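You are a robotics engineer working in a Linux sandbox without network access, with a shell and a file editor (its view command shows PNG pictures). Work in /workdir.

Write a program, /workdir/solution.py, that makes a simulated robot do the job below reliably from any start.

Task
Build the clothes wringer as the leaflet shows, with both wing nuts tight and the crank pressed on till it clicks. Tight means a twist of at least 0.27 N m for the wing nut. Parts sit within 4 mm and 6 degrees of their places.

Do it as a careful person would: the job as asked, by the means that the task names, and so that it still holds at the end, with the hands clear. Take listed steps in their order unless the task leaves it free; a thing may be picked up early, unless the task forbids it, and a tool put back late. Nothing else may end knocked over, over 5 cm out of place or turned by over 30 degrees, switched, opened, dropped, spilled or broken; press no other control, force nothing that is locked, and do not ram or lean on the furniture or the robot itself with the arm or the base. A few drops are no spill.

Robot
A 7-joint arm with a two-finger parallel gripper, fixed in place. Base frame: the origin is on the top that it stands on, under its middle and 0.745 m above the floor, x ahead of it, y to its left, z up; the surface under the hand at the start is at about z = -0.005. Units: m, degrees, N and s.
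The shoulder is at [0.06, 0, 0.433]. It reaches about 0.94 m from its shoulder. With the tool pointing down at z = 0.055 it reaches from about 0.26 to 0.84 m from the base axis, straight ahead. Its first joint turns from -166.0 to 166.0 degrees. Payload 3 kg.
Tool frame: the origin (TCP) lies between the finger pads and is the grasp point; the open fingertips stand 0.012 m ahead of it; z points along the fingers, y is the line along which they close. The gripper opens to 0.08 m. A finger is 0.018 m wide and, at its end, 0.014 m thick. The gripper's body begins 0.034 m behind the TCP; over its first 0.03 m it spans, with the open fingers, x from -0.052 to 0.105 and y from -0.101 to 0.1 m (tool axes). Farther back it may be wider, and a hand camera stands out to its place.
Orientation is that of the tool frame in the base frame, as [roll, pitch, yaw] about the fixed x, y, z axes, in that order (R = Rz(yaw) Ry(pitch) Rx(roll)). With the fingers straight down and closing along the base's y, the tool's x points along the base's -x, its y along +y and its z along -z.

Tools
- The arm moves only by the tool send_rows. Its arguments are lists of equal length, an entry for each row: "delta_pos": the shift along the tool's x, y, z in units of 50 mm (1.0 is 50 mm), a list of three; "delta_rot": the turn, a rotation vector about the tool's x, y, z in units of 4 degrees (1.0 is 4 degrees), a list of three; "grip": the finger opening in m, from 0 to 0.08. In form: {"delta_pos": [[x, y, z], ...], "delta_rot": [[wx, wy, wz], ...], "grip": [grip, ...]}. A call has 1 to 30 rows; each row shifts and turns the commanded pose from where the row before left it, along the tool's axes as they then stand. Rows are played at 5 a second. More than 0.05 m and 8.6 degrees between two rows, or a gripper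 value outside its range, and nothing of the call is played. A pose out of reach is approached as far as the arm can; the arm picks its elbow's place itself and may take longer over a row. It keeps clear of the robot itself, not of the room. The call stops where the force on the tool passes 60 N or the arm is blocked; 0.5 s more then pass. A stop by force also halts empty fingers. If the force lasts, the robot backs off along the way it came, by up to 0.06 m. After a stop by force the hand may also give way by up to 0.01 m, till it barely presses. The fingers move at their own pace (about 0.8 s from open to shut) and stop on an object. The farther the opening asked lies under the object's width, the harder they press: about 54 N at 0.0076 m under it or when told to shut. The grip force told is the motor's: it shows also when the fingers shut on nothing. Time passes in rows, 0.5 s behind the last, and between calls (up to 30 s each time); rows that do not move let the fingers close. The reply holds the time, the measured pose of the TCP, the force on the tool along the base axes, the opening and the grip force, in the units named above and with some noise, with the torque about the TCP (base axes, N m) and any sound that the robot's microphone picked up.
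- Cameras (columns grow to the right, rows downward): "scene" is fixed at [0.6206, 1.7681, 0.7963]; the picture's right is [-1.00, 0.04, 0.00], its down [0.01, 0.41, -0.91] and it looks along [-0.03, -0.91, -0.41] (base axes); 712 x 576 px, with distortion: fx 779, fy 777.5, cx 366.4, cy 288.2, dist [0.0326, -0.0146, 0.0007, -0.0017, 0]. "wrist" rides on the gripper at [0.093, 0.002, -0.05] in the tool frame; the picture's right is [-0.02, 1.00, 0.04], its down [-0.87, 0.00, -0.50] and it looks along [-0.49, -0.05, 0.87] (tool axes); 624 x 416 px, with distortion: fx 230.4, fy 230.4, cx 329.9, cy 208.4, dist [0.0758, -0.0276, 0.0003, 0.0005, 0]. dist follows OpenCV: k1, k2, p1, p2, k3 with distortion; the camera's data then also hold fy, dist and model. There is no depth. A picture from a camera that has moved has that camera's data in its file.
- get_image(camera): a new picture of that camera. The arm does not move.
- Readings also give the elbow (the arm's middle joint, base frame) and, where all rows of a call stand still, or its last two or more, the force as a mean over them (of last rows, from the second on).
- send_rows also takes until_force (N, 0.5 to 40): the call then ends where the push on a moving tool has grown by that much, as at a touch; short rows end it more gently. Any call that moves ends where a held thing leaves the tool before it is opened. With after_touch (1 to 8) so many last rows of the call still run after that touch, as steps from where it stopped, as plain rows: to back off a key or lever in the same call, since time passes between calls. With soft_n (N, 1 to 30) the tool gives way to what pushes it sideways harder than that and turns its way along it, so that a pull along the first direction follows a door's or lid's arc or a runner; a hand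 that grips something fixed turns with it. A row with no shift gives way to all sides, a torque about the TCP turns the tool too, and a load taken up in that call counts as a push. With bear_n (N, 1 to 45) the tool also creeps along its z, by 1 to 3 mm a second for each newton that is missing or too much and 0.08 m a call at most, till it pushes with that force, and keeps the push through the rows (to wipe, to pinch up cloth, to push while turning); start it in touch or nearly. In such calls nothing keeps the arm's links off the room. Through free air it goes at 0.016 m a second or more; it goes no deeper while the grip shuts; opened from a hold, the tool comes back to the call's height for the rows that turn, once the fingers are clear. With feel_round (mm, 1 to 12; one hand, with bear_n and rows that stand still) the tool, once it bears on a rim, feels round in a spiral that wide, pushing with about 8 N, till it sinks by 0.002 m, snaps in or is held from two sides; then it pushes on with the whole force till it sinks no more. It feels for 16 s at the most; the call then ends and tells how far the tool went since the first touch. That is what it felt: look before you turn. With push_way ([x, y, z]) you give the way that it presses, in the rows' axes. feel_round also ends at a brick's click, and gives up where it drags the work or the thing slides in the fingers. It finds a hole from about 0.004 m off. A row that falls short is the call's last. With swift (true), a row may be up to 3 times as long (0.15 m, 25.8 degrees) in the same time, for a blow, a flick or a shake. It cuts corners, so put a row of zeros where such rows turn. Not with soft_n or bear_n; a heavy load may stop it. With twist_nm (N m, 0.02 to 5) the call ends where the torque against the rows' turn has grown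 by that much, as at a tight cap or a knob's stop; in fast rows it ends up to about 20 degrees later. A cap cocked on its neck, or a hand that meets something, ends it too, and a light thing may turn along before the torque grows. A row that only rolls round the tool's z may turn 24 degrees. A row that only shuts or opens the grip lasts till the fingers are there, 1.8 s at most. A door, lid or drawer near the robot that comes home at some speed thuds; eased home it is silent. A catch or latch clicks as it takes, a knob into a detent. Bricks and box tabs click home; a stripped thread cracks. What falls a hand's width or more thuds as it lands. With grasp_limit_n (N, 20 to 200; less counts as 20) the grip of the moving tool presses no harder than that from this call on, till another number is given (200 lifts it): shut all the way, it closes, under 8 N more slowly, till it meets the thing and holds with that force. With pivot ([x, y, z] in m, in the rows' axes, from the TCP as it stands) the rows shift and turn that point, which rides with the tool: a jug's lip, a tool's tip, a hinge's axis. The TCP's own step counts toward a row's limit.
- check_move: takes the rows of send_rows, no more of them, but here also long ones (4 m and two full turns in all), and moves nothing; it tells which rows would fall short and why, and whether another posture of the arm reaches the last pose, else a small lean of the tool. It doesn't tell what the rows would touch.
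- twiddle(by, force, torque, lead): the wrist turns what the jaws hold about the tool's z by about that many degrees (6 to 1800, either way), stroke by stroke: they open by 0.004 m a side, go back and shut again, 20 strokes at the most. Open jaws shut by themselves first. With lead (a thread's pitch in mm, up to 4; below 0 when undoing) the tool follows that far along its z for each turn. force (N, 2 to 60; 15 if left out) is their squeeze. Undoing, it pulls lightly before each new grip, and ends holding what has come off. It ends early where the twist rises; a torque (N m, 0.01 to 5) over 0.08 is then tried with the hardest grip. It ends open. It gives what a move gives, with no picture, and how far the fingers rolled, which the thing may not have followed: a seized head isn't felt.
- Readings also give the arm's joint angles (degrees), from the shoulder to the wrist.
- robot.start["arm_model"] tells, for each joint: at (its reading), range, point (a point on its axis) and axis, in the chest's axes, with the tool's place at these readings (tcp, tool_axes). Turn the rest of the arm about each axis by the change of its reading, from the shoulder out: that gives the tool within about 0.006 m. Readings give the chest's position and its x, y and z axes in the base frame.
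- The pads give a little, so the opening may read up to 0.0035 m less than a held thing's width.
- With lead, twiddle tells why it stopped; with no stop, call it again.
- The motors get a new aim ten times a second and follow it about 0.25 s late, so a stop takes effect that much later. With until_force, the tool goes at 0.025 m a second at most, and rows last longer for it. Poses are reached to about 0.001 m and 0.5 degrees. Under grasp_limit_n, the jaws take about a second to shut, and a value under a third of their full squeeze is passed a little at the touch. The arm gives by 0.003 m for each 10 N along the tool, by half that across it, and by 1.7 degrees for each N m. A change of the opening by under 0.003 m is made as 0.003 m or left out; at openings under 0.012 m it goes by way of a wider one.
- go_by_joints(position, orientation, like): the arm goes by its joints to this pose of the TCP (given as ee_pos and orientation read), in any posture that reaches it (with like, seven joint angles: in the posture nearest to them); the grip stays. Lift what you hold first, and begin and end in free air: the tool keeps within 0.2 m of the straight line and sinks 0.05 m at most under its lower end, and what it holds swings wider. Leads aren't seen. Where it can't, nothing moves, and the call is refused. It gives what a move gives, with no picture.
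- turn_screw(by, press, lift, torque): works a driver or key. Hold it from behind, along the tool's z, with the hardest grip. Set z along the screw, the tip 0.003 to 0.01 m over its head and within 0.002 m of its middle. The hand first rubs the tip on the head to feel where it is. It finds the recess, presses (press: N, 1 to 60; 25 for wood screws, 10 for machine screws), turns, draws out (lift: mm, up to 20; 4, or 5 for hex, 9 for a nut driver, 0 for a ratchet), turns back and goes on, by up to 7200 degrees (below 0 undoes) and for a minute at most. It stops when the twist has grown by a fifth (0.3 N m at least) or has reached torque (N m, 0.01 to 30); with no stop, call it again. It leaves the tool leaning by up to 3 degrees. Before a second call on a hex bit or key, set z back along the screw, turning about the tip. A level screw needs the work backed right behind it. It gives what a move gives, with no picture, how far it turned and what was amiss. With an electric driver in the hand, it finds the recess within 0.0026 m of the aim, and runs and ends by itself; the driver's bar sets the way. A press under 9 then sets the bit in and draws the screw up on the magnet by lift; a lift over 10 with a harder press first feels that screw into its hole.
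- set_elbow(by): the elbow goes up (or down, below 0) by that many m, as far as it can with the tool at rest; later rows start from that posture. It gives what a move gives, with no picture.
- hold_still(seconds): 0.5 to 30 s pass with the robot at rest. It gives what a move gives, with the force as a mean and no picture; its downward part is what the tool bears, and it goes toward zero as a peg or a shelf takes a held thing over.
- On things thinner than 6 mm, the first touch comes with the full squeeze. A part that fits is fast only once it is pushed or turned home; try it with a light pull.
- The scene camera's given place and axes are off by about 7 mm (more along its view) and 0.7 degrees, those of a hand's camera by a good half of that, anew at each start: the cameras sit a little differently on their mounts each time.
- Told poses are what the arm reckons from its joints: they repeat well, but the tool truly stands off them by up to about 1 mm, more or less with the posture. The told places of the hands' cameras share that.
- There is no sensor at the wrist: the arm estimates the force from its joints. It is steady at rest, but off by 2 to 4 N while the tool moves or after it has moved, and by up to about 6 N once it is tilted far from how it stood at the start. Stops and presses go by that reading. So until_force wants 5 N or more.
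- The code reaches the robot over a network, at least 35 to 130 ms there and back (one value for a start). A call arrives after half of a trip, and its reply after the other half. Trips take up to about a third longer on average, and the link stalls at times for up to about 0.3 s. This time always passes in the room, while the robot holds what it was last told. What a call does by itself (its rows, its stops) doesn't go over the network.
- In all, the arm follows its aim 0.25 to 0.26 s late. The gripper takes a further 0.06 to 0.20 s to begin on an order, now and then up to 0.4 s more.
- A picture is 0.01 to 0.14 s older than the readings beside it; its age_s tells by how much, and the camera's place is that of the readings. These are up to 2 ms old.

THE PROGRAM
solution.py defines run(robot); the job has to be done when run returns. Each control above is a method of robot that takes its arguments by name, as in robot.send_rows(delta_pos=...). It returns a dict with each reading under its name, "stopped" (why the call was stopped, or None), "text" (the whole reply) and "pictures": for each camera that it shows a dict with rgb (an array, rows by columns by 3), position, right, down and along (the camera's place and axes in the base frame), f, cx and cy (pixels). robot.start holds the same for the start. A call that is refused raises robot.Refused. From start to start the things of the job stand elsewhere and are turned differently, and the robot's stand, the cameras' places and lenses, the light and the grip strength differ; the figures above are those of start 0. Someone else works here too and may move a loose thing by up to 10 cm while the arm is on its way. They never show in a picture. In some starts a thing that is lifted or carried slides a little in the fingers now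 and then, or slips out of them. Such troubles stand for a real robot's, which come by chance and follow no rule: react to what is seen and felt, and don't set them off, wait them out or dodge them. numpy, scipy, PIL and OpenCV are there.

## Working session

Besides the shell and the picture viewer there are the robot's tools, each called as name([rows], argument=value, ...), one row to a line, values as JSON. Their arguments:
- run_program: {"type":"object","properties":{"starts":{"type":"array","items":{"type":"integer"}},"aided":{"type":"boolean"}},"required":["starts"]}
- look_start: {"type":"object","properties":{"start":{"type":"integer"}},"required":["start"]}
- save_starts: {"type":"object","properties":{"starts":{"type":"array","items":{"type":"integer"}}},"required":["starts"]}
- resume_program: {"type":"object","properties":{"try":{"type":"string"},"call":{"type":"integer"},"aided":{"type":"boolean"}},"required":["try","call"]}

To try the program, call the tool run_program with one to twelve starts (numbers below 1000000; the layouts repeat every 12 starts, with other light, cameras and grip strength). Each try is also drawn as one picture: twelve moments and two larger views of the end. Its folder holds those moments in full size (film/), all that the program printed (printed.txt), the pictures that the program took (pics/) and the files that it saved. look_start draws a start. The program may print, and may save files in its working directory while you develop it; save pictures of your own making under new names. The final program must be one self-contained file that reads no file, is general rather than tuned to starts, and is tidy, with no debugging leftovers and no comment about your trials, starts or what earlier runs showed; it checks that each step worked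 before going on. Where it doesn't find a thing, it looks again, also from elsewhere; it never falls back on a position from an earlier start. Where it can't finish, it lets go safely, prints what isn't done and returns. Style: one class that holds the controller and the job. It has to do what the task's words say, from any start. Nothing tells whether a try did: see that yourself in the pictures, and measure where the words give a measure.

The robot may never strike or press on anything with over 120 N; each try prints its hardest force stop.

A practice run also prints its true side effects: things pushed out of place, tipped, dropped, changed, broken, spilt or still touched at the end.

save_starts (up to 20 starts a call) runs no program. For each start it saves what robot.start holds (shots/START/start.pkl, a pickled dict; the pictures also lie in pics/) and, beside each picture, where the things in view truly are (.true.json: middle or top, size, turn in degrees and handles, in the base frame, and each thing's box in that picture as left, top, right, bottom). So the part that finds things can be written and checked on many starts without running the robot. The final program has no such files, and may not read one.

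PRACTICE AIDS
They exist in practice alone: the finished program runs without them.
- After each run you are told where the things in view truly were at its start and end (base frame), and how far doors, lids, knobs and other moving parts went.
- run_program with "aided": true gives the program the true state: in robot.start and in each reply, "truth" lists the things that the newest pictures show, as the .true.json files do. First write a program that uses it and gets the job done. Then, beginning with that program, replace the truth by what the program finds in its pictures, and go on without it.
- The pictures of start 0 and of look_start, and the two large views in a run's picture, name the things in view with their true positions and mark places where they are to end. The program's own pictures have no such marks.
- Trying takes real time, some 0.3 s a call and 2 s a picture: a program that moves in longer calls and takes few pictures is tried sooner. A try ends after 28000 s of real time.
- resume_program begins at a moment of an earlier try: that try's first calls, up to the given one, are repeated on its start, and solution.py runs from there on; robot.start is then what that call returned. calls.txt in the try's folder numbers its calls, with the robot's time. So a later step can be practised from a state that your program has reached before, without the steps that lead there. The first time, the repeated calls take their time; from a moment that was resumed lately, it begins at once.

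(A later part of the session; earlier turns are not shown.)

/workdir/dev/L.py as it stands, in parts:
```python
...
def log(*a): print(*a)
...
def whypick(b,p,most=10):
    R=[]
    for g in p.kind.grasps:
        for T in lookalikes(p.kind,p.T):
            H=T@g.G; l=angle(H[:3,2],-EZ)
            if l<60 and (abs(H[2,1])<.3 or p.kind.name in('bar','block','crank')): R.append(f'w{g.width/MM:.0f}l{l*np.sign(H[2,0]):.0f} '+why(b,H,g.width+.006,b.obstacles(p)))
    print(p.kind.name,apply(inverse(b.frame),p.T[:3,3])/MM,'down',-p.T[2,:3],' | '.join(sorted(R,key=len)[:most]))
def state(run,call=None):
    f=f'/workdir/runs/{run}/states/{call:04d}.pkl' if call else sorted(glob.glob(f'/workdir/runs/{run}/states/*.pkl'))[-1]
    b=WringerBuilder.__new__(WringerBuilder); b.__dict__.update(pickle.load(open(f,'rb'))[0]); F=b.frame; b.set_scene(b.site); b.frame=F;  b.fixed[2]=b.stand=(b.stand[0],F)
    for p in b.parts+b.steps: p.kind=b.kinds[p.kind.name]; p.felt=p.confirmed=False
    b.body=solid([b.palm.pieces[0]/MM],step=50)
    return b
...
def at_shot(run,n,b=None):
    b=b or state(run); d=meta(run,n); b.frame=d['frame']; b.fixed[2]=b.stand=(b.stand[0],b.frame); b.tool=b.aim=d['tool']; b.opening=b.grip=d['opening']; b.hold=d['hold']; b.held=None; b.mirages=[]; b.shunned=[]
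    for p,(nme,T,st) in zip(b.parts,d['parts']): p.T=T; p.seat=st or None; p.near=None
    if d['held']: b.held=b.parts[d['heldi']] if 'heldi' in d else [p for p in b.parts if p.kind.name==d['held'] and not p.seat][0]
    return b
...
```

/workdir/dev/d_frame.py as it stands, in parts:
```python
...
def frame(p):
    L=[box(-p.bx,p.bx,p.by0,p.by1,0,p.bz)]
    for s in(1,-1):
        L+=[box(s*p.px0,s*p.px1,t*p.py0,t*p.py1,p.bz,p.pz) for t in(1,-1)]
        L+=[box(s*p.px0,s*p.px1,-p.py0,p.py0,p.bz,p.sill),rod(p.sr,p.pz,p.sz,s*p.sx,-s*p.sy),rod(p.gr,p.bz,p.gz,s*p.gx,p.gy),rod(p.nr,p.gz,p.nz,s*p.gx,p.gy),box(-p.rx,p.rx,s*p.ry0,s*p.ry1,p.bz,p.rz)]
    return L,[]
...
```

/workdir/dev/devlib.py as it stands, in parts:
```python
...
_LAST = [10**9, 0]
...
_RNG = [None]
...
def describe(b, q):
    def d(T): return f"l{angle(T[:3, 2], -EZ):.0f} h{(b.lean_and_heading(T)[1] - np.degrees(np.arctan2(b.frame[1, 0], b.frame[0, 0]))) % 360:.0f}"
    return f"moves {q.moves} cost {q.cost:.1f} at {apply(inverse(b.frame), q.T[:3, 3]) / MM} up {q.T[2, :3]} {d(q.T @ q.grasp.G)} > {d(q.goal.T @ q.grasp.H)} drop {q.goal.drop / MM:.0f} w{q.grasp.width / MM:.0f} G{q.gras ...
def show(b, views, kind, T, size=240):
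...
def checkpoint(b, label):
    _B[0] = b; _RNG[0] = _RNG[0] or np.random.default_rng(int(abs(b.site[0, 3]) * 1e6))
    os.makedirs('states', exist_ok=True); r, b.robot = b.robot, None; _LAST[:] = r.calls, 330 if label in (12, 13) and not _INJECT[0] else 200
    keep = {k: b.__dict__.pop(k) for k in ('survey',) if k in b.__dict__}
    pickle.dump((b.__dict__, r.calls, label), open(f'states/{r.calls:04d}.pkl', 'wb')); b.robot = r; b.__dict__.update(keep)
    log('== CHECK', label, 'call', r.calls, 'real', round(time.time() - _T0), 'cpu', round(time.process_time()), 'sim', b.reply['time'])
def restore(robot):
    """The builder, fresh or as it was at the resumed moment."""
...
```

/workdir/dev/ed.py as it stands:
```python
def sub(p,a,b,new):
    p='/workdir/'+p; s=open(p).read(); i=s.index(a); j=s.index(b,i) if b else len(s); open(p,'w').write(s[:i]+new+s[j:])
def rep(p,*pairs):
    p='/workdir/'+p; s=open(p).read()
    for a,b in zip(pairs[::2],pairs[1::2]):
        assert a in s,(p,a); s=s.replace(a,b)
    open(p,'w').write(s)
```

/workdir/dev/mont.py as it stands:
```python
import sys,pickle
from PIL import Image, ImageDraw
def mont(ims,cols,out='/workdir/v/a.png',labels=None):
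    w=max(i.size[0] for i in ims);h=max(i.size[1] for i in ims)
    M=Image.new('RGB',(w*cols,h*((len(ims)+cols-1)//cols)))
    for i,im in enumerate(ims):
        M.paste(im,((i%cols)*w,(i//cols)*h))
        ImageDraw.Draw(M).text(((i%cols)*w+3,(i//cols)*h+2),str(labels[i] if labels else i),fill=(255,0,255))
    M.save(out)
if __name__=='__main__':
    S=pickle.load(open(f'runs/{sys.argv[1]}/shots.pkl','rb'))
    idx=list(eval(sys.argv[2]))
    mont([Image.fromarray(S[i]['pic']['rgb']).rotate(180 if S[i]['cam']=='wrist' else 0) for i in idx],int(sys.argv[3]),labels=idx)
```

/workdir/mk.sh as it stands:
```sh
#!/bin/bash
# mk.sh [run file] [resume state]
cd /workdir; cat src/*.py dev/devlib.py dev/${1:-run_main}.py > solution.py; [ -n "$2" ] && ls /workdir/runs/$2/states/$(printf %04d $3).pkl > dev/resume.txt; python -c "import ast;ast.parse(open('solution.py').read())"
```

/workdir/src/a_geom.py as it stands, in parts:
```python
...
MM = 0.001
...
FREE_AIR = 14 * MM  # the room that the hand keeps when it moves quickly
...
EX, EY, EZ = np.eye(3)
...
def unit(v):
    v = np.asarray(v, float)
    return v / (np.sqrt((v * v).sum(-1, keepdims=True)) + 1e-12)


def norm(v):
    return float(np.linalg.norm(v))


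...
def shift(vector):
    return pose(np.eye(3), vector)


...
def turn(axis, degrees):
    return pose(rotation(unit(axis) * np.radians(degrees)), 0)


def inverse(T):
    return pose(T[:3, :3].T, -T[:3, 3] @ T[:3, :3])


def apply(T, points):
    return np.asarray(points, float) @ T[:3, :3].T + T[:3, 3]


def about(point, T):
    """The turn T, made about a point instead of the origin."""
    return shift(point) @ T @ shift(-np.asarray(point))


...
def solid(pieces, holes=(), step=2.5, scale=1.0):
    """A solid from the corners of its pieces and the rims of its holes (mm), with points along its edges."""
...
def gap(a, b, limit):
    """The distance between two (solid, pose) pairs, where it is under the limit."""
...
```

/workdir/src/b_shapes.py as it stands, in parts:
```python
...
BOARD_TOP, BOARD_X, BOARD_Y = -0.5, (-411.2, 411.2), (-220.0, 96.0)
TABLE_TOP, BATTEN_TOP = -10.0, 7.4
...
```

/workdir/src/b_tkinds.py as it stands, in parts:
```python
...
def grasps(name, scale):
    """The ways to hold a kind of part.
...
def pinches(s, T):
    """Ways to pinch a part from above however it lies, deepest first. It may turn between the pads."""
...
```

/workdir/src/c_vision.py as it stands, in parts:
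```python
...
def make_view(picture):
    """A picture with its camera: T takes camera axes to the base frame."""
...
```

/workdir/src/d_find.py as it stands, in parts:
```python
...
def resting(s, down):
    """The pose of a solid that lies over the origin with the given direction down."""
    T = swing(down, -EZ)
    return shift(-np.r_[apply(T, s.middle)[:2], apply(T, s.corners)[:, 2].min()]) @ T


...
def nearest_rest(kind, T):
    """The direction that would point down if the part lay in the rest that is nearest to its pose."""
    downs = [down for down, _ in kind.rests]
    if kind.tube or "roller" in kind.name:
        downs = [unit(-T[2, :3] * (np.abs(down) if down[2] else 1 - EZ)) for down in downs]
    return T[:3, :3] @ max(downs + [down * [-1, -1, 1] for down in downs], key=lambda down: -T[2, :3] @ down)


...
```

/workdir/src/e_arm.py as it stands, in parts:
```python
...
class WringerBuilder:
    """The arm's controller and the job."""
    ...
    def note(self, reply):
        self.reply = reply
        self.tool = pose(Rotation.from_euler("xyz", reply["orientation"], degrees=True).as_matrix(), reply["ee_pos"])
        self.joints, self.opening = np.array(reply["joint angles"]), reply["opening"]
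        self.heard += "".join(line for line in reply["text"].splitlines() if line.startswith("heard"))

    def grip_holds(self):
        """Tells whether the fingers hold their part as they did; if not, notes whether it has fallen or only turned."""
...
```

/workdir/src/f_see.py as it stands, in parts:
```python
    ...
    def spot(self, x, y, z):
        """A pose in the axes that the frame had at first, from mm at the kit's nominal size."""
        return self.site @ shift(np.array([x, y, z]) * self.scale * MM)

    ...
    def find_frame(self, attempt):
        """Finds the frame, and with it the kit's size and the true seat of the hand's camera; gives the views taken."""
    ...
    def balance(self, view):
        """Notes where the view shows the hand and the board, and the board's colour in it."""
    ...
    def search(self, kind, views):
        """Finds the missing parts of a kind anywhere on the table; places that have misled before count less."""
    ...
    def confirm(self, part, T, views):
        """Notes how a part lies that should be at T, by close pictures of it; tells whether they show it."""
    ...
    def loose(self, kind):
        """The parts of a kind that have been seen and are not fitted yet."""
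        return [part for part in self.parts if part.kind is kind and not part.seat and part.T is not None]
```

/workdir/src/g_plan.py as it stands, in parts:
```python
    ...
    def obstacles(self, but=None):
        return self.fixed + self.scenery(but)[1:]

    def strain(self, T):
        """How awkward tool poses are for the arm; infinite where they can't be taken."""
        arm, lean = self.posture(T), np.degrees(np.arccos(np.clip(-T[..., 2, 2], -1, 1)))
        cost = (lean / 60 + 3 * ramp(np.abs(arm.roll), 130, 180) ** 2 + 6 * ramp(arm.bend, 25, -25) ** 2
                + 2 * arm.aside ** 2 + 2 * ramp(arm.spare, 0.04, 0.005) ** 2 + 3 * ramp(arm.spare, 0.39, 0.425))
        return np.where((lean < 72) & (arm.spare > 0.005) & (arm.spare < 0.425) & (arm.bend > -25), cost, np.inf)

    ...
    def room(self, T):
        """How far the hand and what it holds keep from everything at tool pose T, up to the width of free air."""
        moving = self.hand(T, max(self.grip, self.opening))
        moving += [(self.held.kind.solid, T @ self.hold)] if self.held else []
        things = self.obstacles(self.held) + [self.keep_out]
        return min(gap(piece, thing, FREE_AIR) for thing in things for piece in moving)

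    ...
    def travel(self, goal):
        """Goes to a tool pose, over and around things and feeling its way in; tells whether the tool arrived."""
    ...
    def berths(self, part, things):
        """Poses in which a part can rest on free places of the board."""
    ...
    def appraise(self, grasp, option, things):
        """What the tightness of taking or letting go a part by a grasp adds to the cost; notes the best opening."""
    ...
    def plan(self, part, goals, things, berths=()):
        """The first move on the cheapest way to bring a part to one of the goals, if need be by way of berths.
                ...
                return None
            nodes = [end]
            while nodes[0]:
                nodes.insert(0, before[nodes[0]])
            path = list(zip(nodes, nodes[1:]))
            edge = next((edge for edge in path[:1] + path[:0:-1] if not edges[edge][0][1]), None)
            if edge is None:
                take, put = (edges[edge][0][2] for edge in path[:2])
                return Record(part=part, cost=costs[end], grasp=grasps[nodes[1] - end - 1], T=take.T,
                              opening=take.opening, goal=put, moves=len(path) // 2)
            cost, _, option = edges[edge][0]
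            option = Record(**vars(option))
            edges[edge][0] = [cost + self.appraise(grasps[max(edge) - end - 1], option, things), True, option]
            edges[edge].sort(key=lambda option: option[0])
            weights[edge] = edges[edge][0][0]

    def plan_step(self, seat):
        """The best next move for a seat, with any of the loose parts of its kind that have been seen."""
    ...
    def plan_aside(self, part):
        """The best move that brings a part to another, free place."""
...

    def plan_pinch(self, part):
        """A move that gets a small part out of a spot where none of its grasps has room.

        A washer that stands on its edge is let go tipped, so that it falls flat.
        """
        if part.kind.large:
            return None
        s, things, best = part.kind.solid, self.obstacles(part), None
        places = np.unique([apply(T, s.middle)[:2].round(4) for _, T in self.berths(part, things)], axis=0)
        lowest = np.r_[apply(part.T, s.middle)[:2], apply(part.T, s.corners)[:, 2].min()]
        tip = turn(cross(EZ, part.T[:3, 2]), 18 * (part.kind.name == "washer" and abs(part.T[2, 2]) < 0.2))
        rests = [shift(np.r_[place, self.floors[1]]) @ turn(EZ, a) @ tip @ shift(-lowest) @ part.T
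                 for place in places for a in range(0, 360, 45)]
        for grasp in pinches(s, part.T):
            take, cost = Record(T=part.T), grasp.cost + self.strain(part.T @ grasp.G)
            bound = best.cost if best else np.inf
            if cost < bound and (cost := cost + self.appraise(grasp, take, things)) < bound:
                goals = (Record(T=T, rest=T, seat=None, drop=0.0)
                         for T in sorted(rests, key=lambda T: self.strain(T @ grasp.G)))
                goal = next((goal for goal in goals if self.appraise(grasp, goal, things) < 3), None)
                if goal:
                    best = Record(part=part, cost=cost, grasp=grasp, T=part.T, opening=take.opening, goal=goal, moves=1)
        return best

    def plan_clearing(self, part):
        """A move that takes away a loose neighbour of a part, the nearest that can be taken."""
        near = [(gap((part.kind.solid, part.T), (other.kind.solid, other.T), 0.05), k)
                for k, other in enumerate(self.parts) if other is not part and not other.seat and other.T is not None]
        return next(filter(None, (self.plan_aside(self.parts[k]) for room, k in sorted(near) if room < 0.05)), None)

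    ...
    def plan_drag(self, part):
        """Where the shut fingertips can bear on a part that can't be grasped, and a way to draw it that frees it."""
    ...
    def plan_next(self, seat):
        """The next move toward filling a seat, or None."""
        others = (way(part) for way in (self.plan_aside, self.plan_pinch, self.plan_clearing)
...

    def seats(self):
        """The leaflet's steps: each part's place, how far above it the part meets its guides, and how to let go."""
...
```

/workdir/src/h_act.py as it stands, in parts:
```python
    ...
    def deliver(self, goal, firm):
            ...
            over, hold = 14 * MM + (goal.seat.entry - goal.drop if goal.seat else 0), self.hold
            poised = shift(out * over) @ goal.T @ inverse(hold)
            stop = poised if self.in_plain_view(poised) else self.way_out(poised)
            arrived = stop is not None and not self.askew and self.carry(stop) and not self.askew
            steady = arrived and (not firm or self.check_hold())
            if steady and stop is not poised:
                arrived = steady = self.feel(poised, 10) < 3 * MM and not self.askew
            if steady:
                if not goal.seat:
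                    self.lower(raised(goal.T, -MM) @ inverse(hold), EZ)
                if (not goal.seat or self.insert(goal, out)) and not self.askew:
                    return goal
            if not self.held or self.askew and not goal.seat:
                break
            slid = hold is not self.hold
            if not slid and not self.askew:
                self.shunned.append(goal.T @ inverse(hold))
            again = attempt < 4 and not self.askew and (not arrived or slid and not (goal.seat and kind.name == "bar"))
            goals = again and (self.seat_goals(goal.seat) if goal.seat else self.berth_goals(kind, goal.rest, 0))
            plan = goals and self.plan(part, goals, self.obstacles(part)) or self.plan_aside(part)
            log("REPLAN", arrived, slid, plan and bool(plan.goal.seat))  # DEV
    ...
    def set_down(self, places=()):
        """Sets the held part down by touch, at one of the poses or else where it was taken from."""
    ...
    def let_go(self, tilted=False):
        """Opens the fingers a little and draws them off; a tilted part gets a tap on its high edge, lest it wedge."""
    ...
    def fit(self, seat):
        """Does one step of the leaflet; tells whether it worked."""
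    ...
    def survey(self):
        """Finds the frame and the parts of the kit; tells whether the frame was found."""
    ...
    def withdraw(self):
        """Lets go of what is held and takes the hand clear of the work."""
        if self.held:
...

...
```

View /workdir/v/a.png

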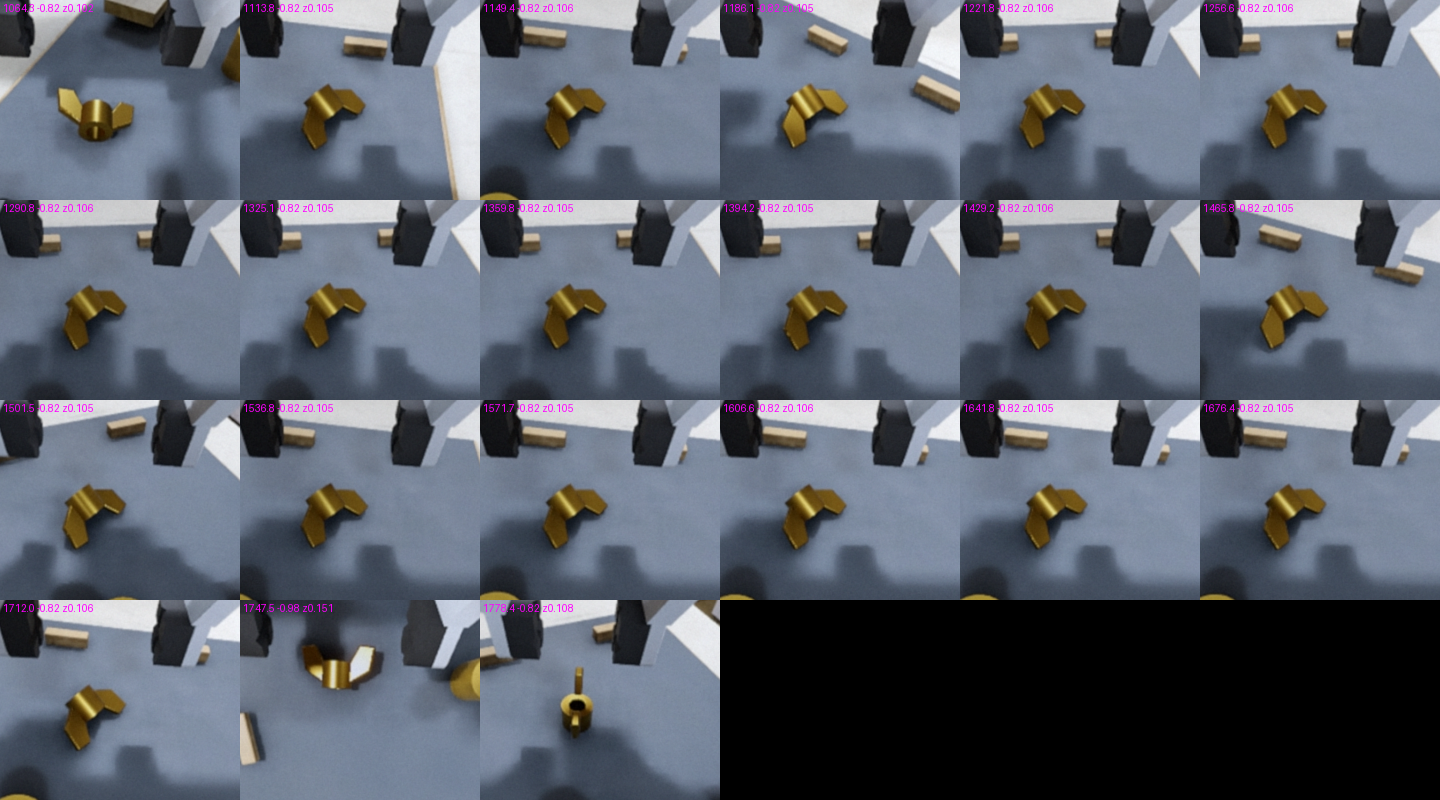

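```bash
cd /workdir/dev && cat > e1.py <<'E'
from L import *
import re
for f in sorted(glob.glob('/workdir/runs/044_*/log.txt')):
    run=f.split('/')[-2]; n=0; k=0; b=None
    for l in open(f):
        if l.startswith('  shot'): n=int(l.split()[1])
        if l.startswith('plan nut') and 'PINCH' in l and k<3:
            k+=1; b=at_shot(run,n+1,b); at=np.array([float(x) for x in re.search(r'at \[([^]]*)\]',l).group(1).split()])
            p=min(b.loose(b.kinds['nut']),key=lambda p:norm(apply(inverse(b.frame),p.T[:3,3])/MM-at))
            print(run,n,'low',round((apply(p.T,p.kind.solid.corners)[:,2].min()-b.floors[1])/MM,1),end=' '); whypick(b,p,5)
E
python e1.py | cut -c1-330
```

```text
044_start60 96 low 0.0 nut [217.21   6.52   6.94] down [ 0.31  0.95 -0.  ] w37l38 arm(b-56,s339) | w37l45 arm(b-61,s338) | w37l52 arm(b-64,s340) | w37l38 arm(b-56,s339) | w37l45 arm(b-61,s338)
044_start62 101 low -0.1 nut [ 265.94 -180.39    6.92] down [-0.31  0.95  0.  ] w37l2 F:guide-5.2 | w37l2 F:guide-5.2 | w37l-2 F:guide-5.2 | w37l20 F:guide-5.6 | w37l38 F:guide-5.6
044_start63 97 low -9.3 nut [ 266.52 -237.57   -2.53] down [-0.02  0.97 -0.25] w38l6 F:board-3.2,F:board-2.0 | w38l6 F:board-3.2,F:board-2.0 | w38l14 F:board-2.8,F:board-4.2 | w38l34 F:board-2.7,F:board-2.6 | w38l-6 F:board-2.0,F:board-3.2
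044_start63 106 low -0.2 nut [ 115.57 -171.74   11.33] down [-0.63  0.78 -0.05] 
044_start63 111 low 0.4 nut [ 115.82 -171.75   11.42] down [-0.59  0.81 -0.04] 
044_start65 89 low -9.3 nut [ 224.81 -257.41   -3.06] down [0. 1. 0.] w37l0 F:board-3.3 | w37l0 F:board-3.3 | w37l-0 F:board-3.3 | w37l20 F:board-3.4 | w37l38 F:board-1.7
044_start65 98 low -9.3 nut [ 238.77 -246.74   -3.03] down [-0.31  0.95 -0.  ] w36l20 F:board-0.4 | w36l38 F:board-0.8 | w36l45 F:board-0.9 | w36l20 F:board-2.3 | w36l38 F:board-1.0
044_start68 95 low -9.3 nut [293.38 120.2   -2.42] down [-0.31  0.95 -0.  ] w36l2 F:board-6.7 | w36l2 F:board-6.7 | w36l-2 F:board-6.7 | w36l20 F:board-6.4 | w36l38 F:board-6.3
044_start70 176 low 0.1 nut [ 229.33 -136.      6.86] down [-0.31  0.95  0.  ] w36l2 F:rests-4.7 | w36l2 F:rests-4.7 | w36l-2 F:rests-4.7 | w36l20 F:rests-4.2 | w36l38 F:rests-3.0
044_start70 201 low -9.4 nut [285.17 119.79  -2.48] down [-0.31  0.95  0.  ] w36l20 F:board-6.7 | w36l38 F:board-6.7 | w36l45 F:board-6.7 | w36l20 F:board-6.7 | w36l38 F:board-6.7
```

```bash
cd /workdir/dev && cat > t_loop.py <<'E'
"""t_loop.py SEED N STEPS..: drops a part at random and follows the planner's moves"""
from L import *
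rng=np.random.default_rng(int(sys.argv[1])); steps=[int(a) for a in sys.argv[3:]]
def at_step(run,n):
    call=[int(l.split()[4]) for l in open(f'/workdir/runs/{run}/log.txt') if l.startswith(f'== CHECK {n} ')]
    return state(run,call[0]) if call else None
t0=time.time(); out=[]
for i in range(int(sys.argv[2])):
    run=f'042_start{48+rng.integers(12)}'; n=int(rng.choice(steps)); b=at_step(run,n)
    if b is None or time.time()-t0>500: continue
    seat=b.steps[n]; k=seat.kind; k.rests=k.falls; b.shunned=[]
    if not b.loose(k): continue
    p=b.loose(k)[0]
    for o in b.loose(k)[1:]: o.T=None
    while True:
        x,y=rng.uniform(-150,420),rng.uniform(-250,110); down=k.rests[rng.integers(len(k.rests))][0]
        T=b.spot(x,y,BOARD_TOP if -220<y<96 and x<411 else TABLE_TOP)@turn(EZ,rng.uniform(0,360))@resting(k.solid,down)
        if all(gap((k.solid,T),t,.002)>-.0003 for t in b.obstacles(p)): break
    p.T=T; seq=''
    for m in range(7):
        q=b.plan_step(seat); c='s'
        if not q: q=b.plan_next(seat); c='?' if not q else 'c' if q.part is not p else 'a' if q.grasp.firm else 'p'
        if not q: seq+='D' if b.plan_drag(p) else 'X'; break
        if q.goal.seat: seq+='!'; break
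        seq+=c; q.part.T=q.goal.rest
    out.append(seq)
    if len(seq)>4 or seq[-1]!='!': print(run,n,k.name,round(x),round(y),down,seq,apply(inverse(b.frame),p.T[:3,3])/MM,flush=True); pickle.dump((run,n,T,p.T),open(f'/tmp/loop_{sys.argv[1]}_{i}.pkl','wb')); print('  #',i)
print(out,time.time()-t0)
E
(python t_loop.py 1 30 13 > /tmp/l1.txt 2>&1 &) ; python t_loop.py 2 30 12 13 > /tmp/l2.txt 2>&1; sleep 20; cat /tmp/l1.txt /tmp/l2.txt
```

```text
042_start55 13 nut -31 76 [0. 1. 0.] X [-20.28  76.63   6.69]
  # 27
['ps!', 's!', 's!', 's!', 's!', 'ps!', 'ss!', 's!', 's!', 'pss!', 'ss!', '!', 'ps!', 'ps!', 'ss!', '!', 's!', '!', 's!', 'ss!', 's!', 's!', 'ss!', 's!', 's!', 'ps!', 's!', 'X', 's!', 's!'] 95.23338532447815
042_start53 12 nut 13 77 [0.31 0.95 0.  ] X [ 7.11 67.6   6.81]
  # 14
042_start49 13 nut 131 79 [0.31 0.95 0.  ] X [117.96  80.5    6.71]
  # 26
['s!', 'ps!', 's!', 'ss!', 'ss!', 's!', 's!', 's!', 'cp!', 's!', 's!', '!', '!', 's!', 'X', 'p!', 'ss!', 'ps!', 's!', 'ss!', '!', 's!', 's!', 'ps!', 's!', '!', 'X', '!', 'ps!', 'ps!'] 113.81773018836975
```

save_starts(starts=[83])

```text
shots/83: start.pkl, pics/000_scene.true.json, pics/000_wrist.true.json
```

```bash
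cd /workdir/dev && cat >> L.py <<'E'
def pics(run):
    """(call, time, picture) of a final-build run"""
    C=[l.split() for l in open(f'/workdir/runs/{run}/calls.txt') if 'get_image' in l]
    P=sorted(glob.glob(f'/workdir/runs/{run}/pics/*wrist.png'),key=lambda f:int(f.split('/')[-1].split('_')[0]))[1:]
    return [(int(c[0]),float(c[1]),p) for c,p in zip(C,P)]
def fview(b,p,opening=.08):
    v=make_view({**json.load(open(p[:-3]+'json')),'rgb':np.array(Image.open(p).convert('RGB'))}); v.T,v.tool,v.opening,v.id=v.told@b.lens,v.told@inverse(b.mount),opening,0; b.balance(v); return v
def rebuild(run):
    b=WringerBuilder(Record(start=pickle.load(open(f'/workdir/shots/{run.split("start")[1]}/start.pkl','rb')))); P=pics(run)
    b.approach_frame=lambda a:fview(b,P[0][2]); b.look_from=lambda s:[fview(b,p[2]) for p in P[1:14]]
    V=b.find_frame(0); b.steps=b.seats(); b.parts=[Record(kind=k,T=None,seat=None,near=None,felt=False,confirmed=False) for k in b.kinds.values() for _ in range(k.count)]
    return b,V,P
def true_error(*a): return ''
def show(*a): pass
E
cat > e1.py <<'E'
from L import *
b,V,P=rebuild('045_start83')
for k in ('guide','shelf','crank'): b.search(b.kinds[k],V)
for s in b.steps[:13]:
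    p=[p for p in b.parts if p.kind is s.kind and p.T is None][0]; p.T,p.seat=s.T,s
k=b.kinds['nut']
for t0 in (1130,1270,1310):
    p=[p for p in b.parts if p.kind is k and not p.seat][0]; p.T=None
    W=[fview(b,q[2]) for q in P if q[1]>t0-5][:3]; b.search(k,W); b.confirm(p,p.T,W)
    print(p.T[:3,2]@b.frame[:3,:3]); whypick(b,p,14)
    q=b.plan_next(b.steps[13]); print(describe(b,q))
E
python e1.py
```

```text
frame [536.25 219.7    7.58] 0.9870726531446644 [-1.72  4.5   0.75] 0.5606155758971334
inspect nut 0.78 (0.56, 0.87, 0.0) moved [0. 0. 0.] 0.0 
[-0.43 -0.71 -0.56]
nut [ 319.12 -111.26   11.94] down [0.01 0.83 0.56] w37l4 F:board-2.1,F:board-1.5 | w37l4 F:board-2.1,F:board-1.5 | w37l11 F:board-2.3,F:board-1.8 | w37l18 F:board-2.5,F:board-2.0 | w37l34 F:board-6.6,F:board-7.1 | w37l14 F:board-4.9,F:board-5.4 | w37l-4 F:board-1.5,F:board-2.1 | w36l14 F:table-0.3,F:board-9.7 | w36l17 F:table-0.4,F:board-9.7 | w36l22 F:table-0.5,F:board-9.9 | w37l11 F:board-2.3,F:board-1.8 | w37l18 F:board-2.5,F:board-2.0 | w37l34 F:board-6.6,F:board-7.1 | w37l14 F:board-4.9,F:board-5.4
moves 1 cost 0.9 at [ 319.12 -111.26   11.94] up [-0.01 -0.83 -0.56] l0 h5 > l0 h5 drop 0 w30 G[-2.28 -5.81  8.32] PINCH
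inspect nut 0.79 (0.57, 0.87, 0.0) moved [ 0.01 -0.01 -0.02] 0.0 
[-0.64 -0.53 -0.56]
nut [ 321.98 -112.71   12.12] down [0.   0.83 0.56] w37l4 F:board-1.8,F:board-1.5 | w37l4 F:board-1.8,F:board-1.5 | w37l11 F:board-2.0,F:board-1.7 | w37l18 F:board-2.2,F:board-1.9 | w37l14 F:board-4.9,F:board-5.2 | w37l-4 F:board-1.5,F:board-1.8 | w36l14 F:table-0.3,F:board-9.7 | w36l17 F:table-0.4,F:board-9.7 | w36l22 F:table-0.5,F:board-9.8 | w37l11 F:board-2.0,F:board-1.7 | w37l18 F:board-2.2,F:board-1.9 | w37l14 F:board-4.9,F:board-5.2 | w37l-4 F:board-1.5,F:board-1.8 | w36l14 F:table-0.3,F:board-9.7
moves 1 cost 0.8 at [ 321.98 -112.71   12.12] up [-0.   -0.83 -0.56] l0 h350 > l0 h350 drop 0 w30 G[-2.59 -5.85  8.35] PINCH
inspect nut 0.8 (0.58, 0.87, 0.0) moved [ 0.01 -0.01 -0.03] 0.1 
[-0.62 -0.55 -0.56]
nut [ 321.39 -112.23   12.06] down [0.   0.83 0.56] w37l4 F:board-1.8,F:board-1.5 | w37l4 F:board-1.8,F:board-1.5 | w37l11 F:board-2.0,F:board-1.7 | w37l18 F:board-2.2,F:board-2.0 | w37l14 F:board-4.9,F:board-5.2 | w37l-4 F:board-1.5,F:board-1.8 | w36l14 F:table-0.4,F:board-9.8 | w36l17 F:table-0.4,F:board-9.8 | w36l22 F:table-0.5,F:board-9.9 | w37l11 F:board-2.0,F:board-1.7 | w37l18 F:board-2.2,F:board-2.0 | w37l14 F:board-4.9,F:board-5.2 | w37l-4 F:board-1.5,F:board-1.8 | w36l14 F:table-0.4,F:board-9.8
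moves 1 cost 0.8 at [ 321.39 -112.23   12.06] up [-0.   -0.83 -0.56] l0 h350 > l0 h350 drop 0 w30 G[-2.47 -5.84  8.34] PINCH
```

```bash
cd /workdir/dev && cat > e2.py <<'E'
from ed import *
sub('src/g_plan.py','    def plan_pinch','    def plan_clearing','''    def plan_pinch(self, part):
        """A move that gets a small part out of a spot or a lie in which none of its grasps has room.

        If it can be, the part is laid in the nearest of its rests. A washer on its edge is tipped, to fall flat.
        """
        if part.kind.large:
            return None
        s, things, best = part.kind.solid, self.obstacles(part), None
        downs = [(0, nearest_rest(part.kind, part.T) @ part.T[:3, :3]), (5, -part.T[2, :3])]
        if part.kind.name == "washer" and abs(part.T[2, 2]) < 0.2:
            downs = [(0, unit(0.32 * EZ - part.T[2, :3]))]
        places = np.unique([apply(T, s.middle)[:2].round(4) for _, T in self.berths(part, things)], axis=0)
        goals = [Record(T=(T := shift(np.r_[place, self.floors[1]]) @ turn(EZ, a) @ resting(s, down)),
                        rest=T, seat=None, drop=0.0, cost=cost)
                 for place in places if norm(place - part.T[:2, 3]) > 0.03
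                 for a in range(0, 360, 45) for cost, down in downs]
        for grasp in pinches(s, part.T):
            take, cost = Record(T=part.T), grasp.cost + self.strain(part.T @ grasp.G)
            bound = best.cost if best else np.inf
            if cost < bound and (cost := cost + self.appraise(grasp, take, things)) < bound:
                costs = cost + self.strain(np.array([goal.T for goal in goals]) @ grasp.G) + [goal.cost for goal in goals]
                k = next((k for k in np.argsort(costs) if costs[k] < bound and self.appraise(grasp, goals[k], things) < 3), None)
                if k is not None:
                    best = Record(part=part, cost=costs[k], grasp=grasp, T=part.T, opening=take.opening, goal=goals[k], moves=1)
        return best

''')
rep('src/h_act.py','''        if not goal.seat:
            plan.part.T = goal.rest
''','''        if not goal.seat:
            plan.part.T = goal.rest
            if not plan.grasp.firm:
                self.shunned.append(goal.T @ plan.grasp.H)
''')
E
python e2.py; sed -i 's/    print(p.T\[:3,2\].*//; s/print(describe(b,q))/print(describe(b,q),q.goal.cost,time.process_time())/' e1.py; python e1.py
```

```text
frame [536.25 219.7    7.58] 0.9870726531446644 [-1.72  4.5   0.75] 0.5606155758971334
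inspect nut 0.78 (0.56, 0.87, 0.0) moved [0. 0. 0.] 0.0 
moves 1 cost 3.2 at [ 319.12 -111.26   11.94] up [-0.01 -0.83 -0.56] l20 h65 > l14 h310 drop 0 w37 G[  0.04 -10.1   11.  ] PINCH 0 63.204625218
inspect nut 0.79 (0.57, 0.87, 0.0) moved [ 0.01 -0.01 -0.02] 0.0 
moves 1 cost 3.3 at [ 321.98 -112.71   12.12] up [-0.   -0.83 -0.56] l20 h215 > l14 h75 drop 0 w37 G[ -0.21 -10.1   10.96] PINCH 0 76.54985728
inspect nut 0.8 (0.58, 0.87, 0.0) moved [ 0.01 -0.01 -0.03] 0.1 
moves 1 cost 3.3 at [ 321.39 -112.23   12.06] up [-0.   -0.83 -0.56] l20 h215 > l14 h74 drop 0 w37 G[ -0.23 -10.1   11.  ] PINCH 0 88.815427515
```

```bash
cd /workdir/dev && cat > e2.py <<'E'
from ed import *
sub('src/g_plan.py','        for grasp in pinches(s, part.T):','    def plan_clearing','''        poses = np.array([goal.T for goal in goals]).reshape(-1, 4, 4)
        for grasp in pinches(s, part.T):
            take, cost = Record(T=part.T), grasp.cost + self.strain(part.T @ grasp.G)
            bound = best.cost if best else np.inf
            if cost < bound and (cost := cost + self.appraise(grasp, take, things)) < bound:
                costs = cost + self.strain(poses @ grasp.G) + [goal.cost for goal in goals]
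                best = next((Record(part=part, cost=costs[k], grasp=grasp, T=part.T, opening=take.opening, goal=goals[k])
                             for k in np.argsort(costs)
                             if costs[k] < bound and self.appraise(grasp, goals[k], things) < 3), best)
        return best

''')
rep('src/g_plan.py','''                return Record(part=part, cost=costs[end], grasp=grasps[nodes[1] - end - 1], T=take.T,
                              opening=take.opening, goal=put, moves=len(path) // 2)''','''                return Record(part=part, cost=costs[end], grasp=grasps[nodes[1] - end - 1], T=take.T,
                              moves=len(path) // 2,  # DEV
                              opening=take.opening, goal=put)''',
'''best = next((Record(part=part, cost=costs[k], grasp=grasp, T=part.T, opening=take.opening, goal=goals[k])
                             for k''','''best = next((Record(part=part, cost=costs[k], grasp=grasp, goal=goals[k], **vars(take))
                             for k''')
rep('dev/devlib.py','{q.moves}',"{getattr(q, 'moves', 1)}")
E
python e2.py; cat > run_toss.py <<'E'
class Next(Exception): pass
_deliver = WringerBuilder.deliver
def deliver(self, goal, firm):
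    if not goal.seat: return _deliver(self, goal, firm)
    rng = _RNG[0]; log('READY', self.held.kind.name, self.robot.calls - self.since); self.since = self.robot.calls; _LAST[:] = self.robot.calls, 150
    if self.tosses == 0:
        part = self.held; plan = self.plan_aside(part); got = plan and _deliver(self, plan.goal, firm)
        if got: self.let_go(); part.T = got.rest
        elif self.held: self.set_down()
        raise Next
    self.tosses -= 1
    for _ in range(60):
        way = unit((self.spot(100, -140, 0)[:3, 3] - self.tool[:3, 3]) * [1, 1, 0]) * rng.uniform(0, .09)
        T = shift(way + EZ * rng.uniform(.02, .1)) @ about(self.tool[:3, 3], turn(EZ, rng.uniform(-60, 60))) @ self.tool @ turn(EY, rng.uniform(-1, 1) * (20 if self.held.kind.large else 45))
        if self.strain(T) < 5 and self.room(T) >= FREE_AIR: self.travel(T); break
    if self.held:
        log('INJECT', self.where().astype(int).tolist())
        self.note(self.robot.send_rows(delta_pos=[[0, 0, 0]] * 6, delta_rot=[[0, 0, 0]] * 6, grip=[min(.08, self.opening + .008)] * 3 + [0] * 3)); self.reply = {**self.reply, 'stopped': 'left the tool'}
        self.grip_holds()
        if self.held: self.set_down()
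WringerBuilder.deliver = deliver
WringerBuilder.make_way = lambda self, seat: None
def run(robot):
    b, label = restore(robot)
    try:
        b.survey(); checkpoint(b, 0); rng = _RNG[0]
        log('missing', [p.kind.name for p in b.parts if p.T is None])
        for n in [12] + list(rng.permutation(_KINDS)):
            if b.robot.calls > 620: break
            checkpoint(b, n); b.tosses, b.since = 3 if n == 12 else 2, b.robot.calls
            kind = b.steps[n].kind; twins = b.loose(kind)
            b.shunned = []
            if len(twins) > 1: twins[int(rng.integers(2))].seat = True
            try: b.fit(b.steps[n]); log('FAILED', kind.name)
            except Next: pass
            except RuntimeError: log('FAILED cap', kind.name); b.held and b.set_down()
        checkpoint(b, 18)
        b.withdraw()
    except Exception:
        log(traceback.format_exc()); print(traceback.format_exc()[-500:])
_KINDS = [0, 5, 7, 9, 10, 14, 15, 17]
E
python e1.py | tail -1; cd ..; ./mk.sh run_toss
```

```text
moves 1 cost 3.3 at [ 321.39 -112.23   12.06] up [-0.   -0.83 -0.56] l20 h215 > l14 h74 drop 0 w37 G[ -0.23 -10.1   11.  ] PINCH 0 79.997720926
```

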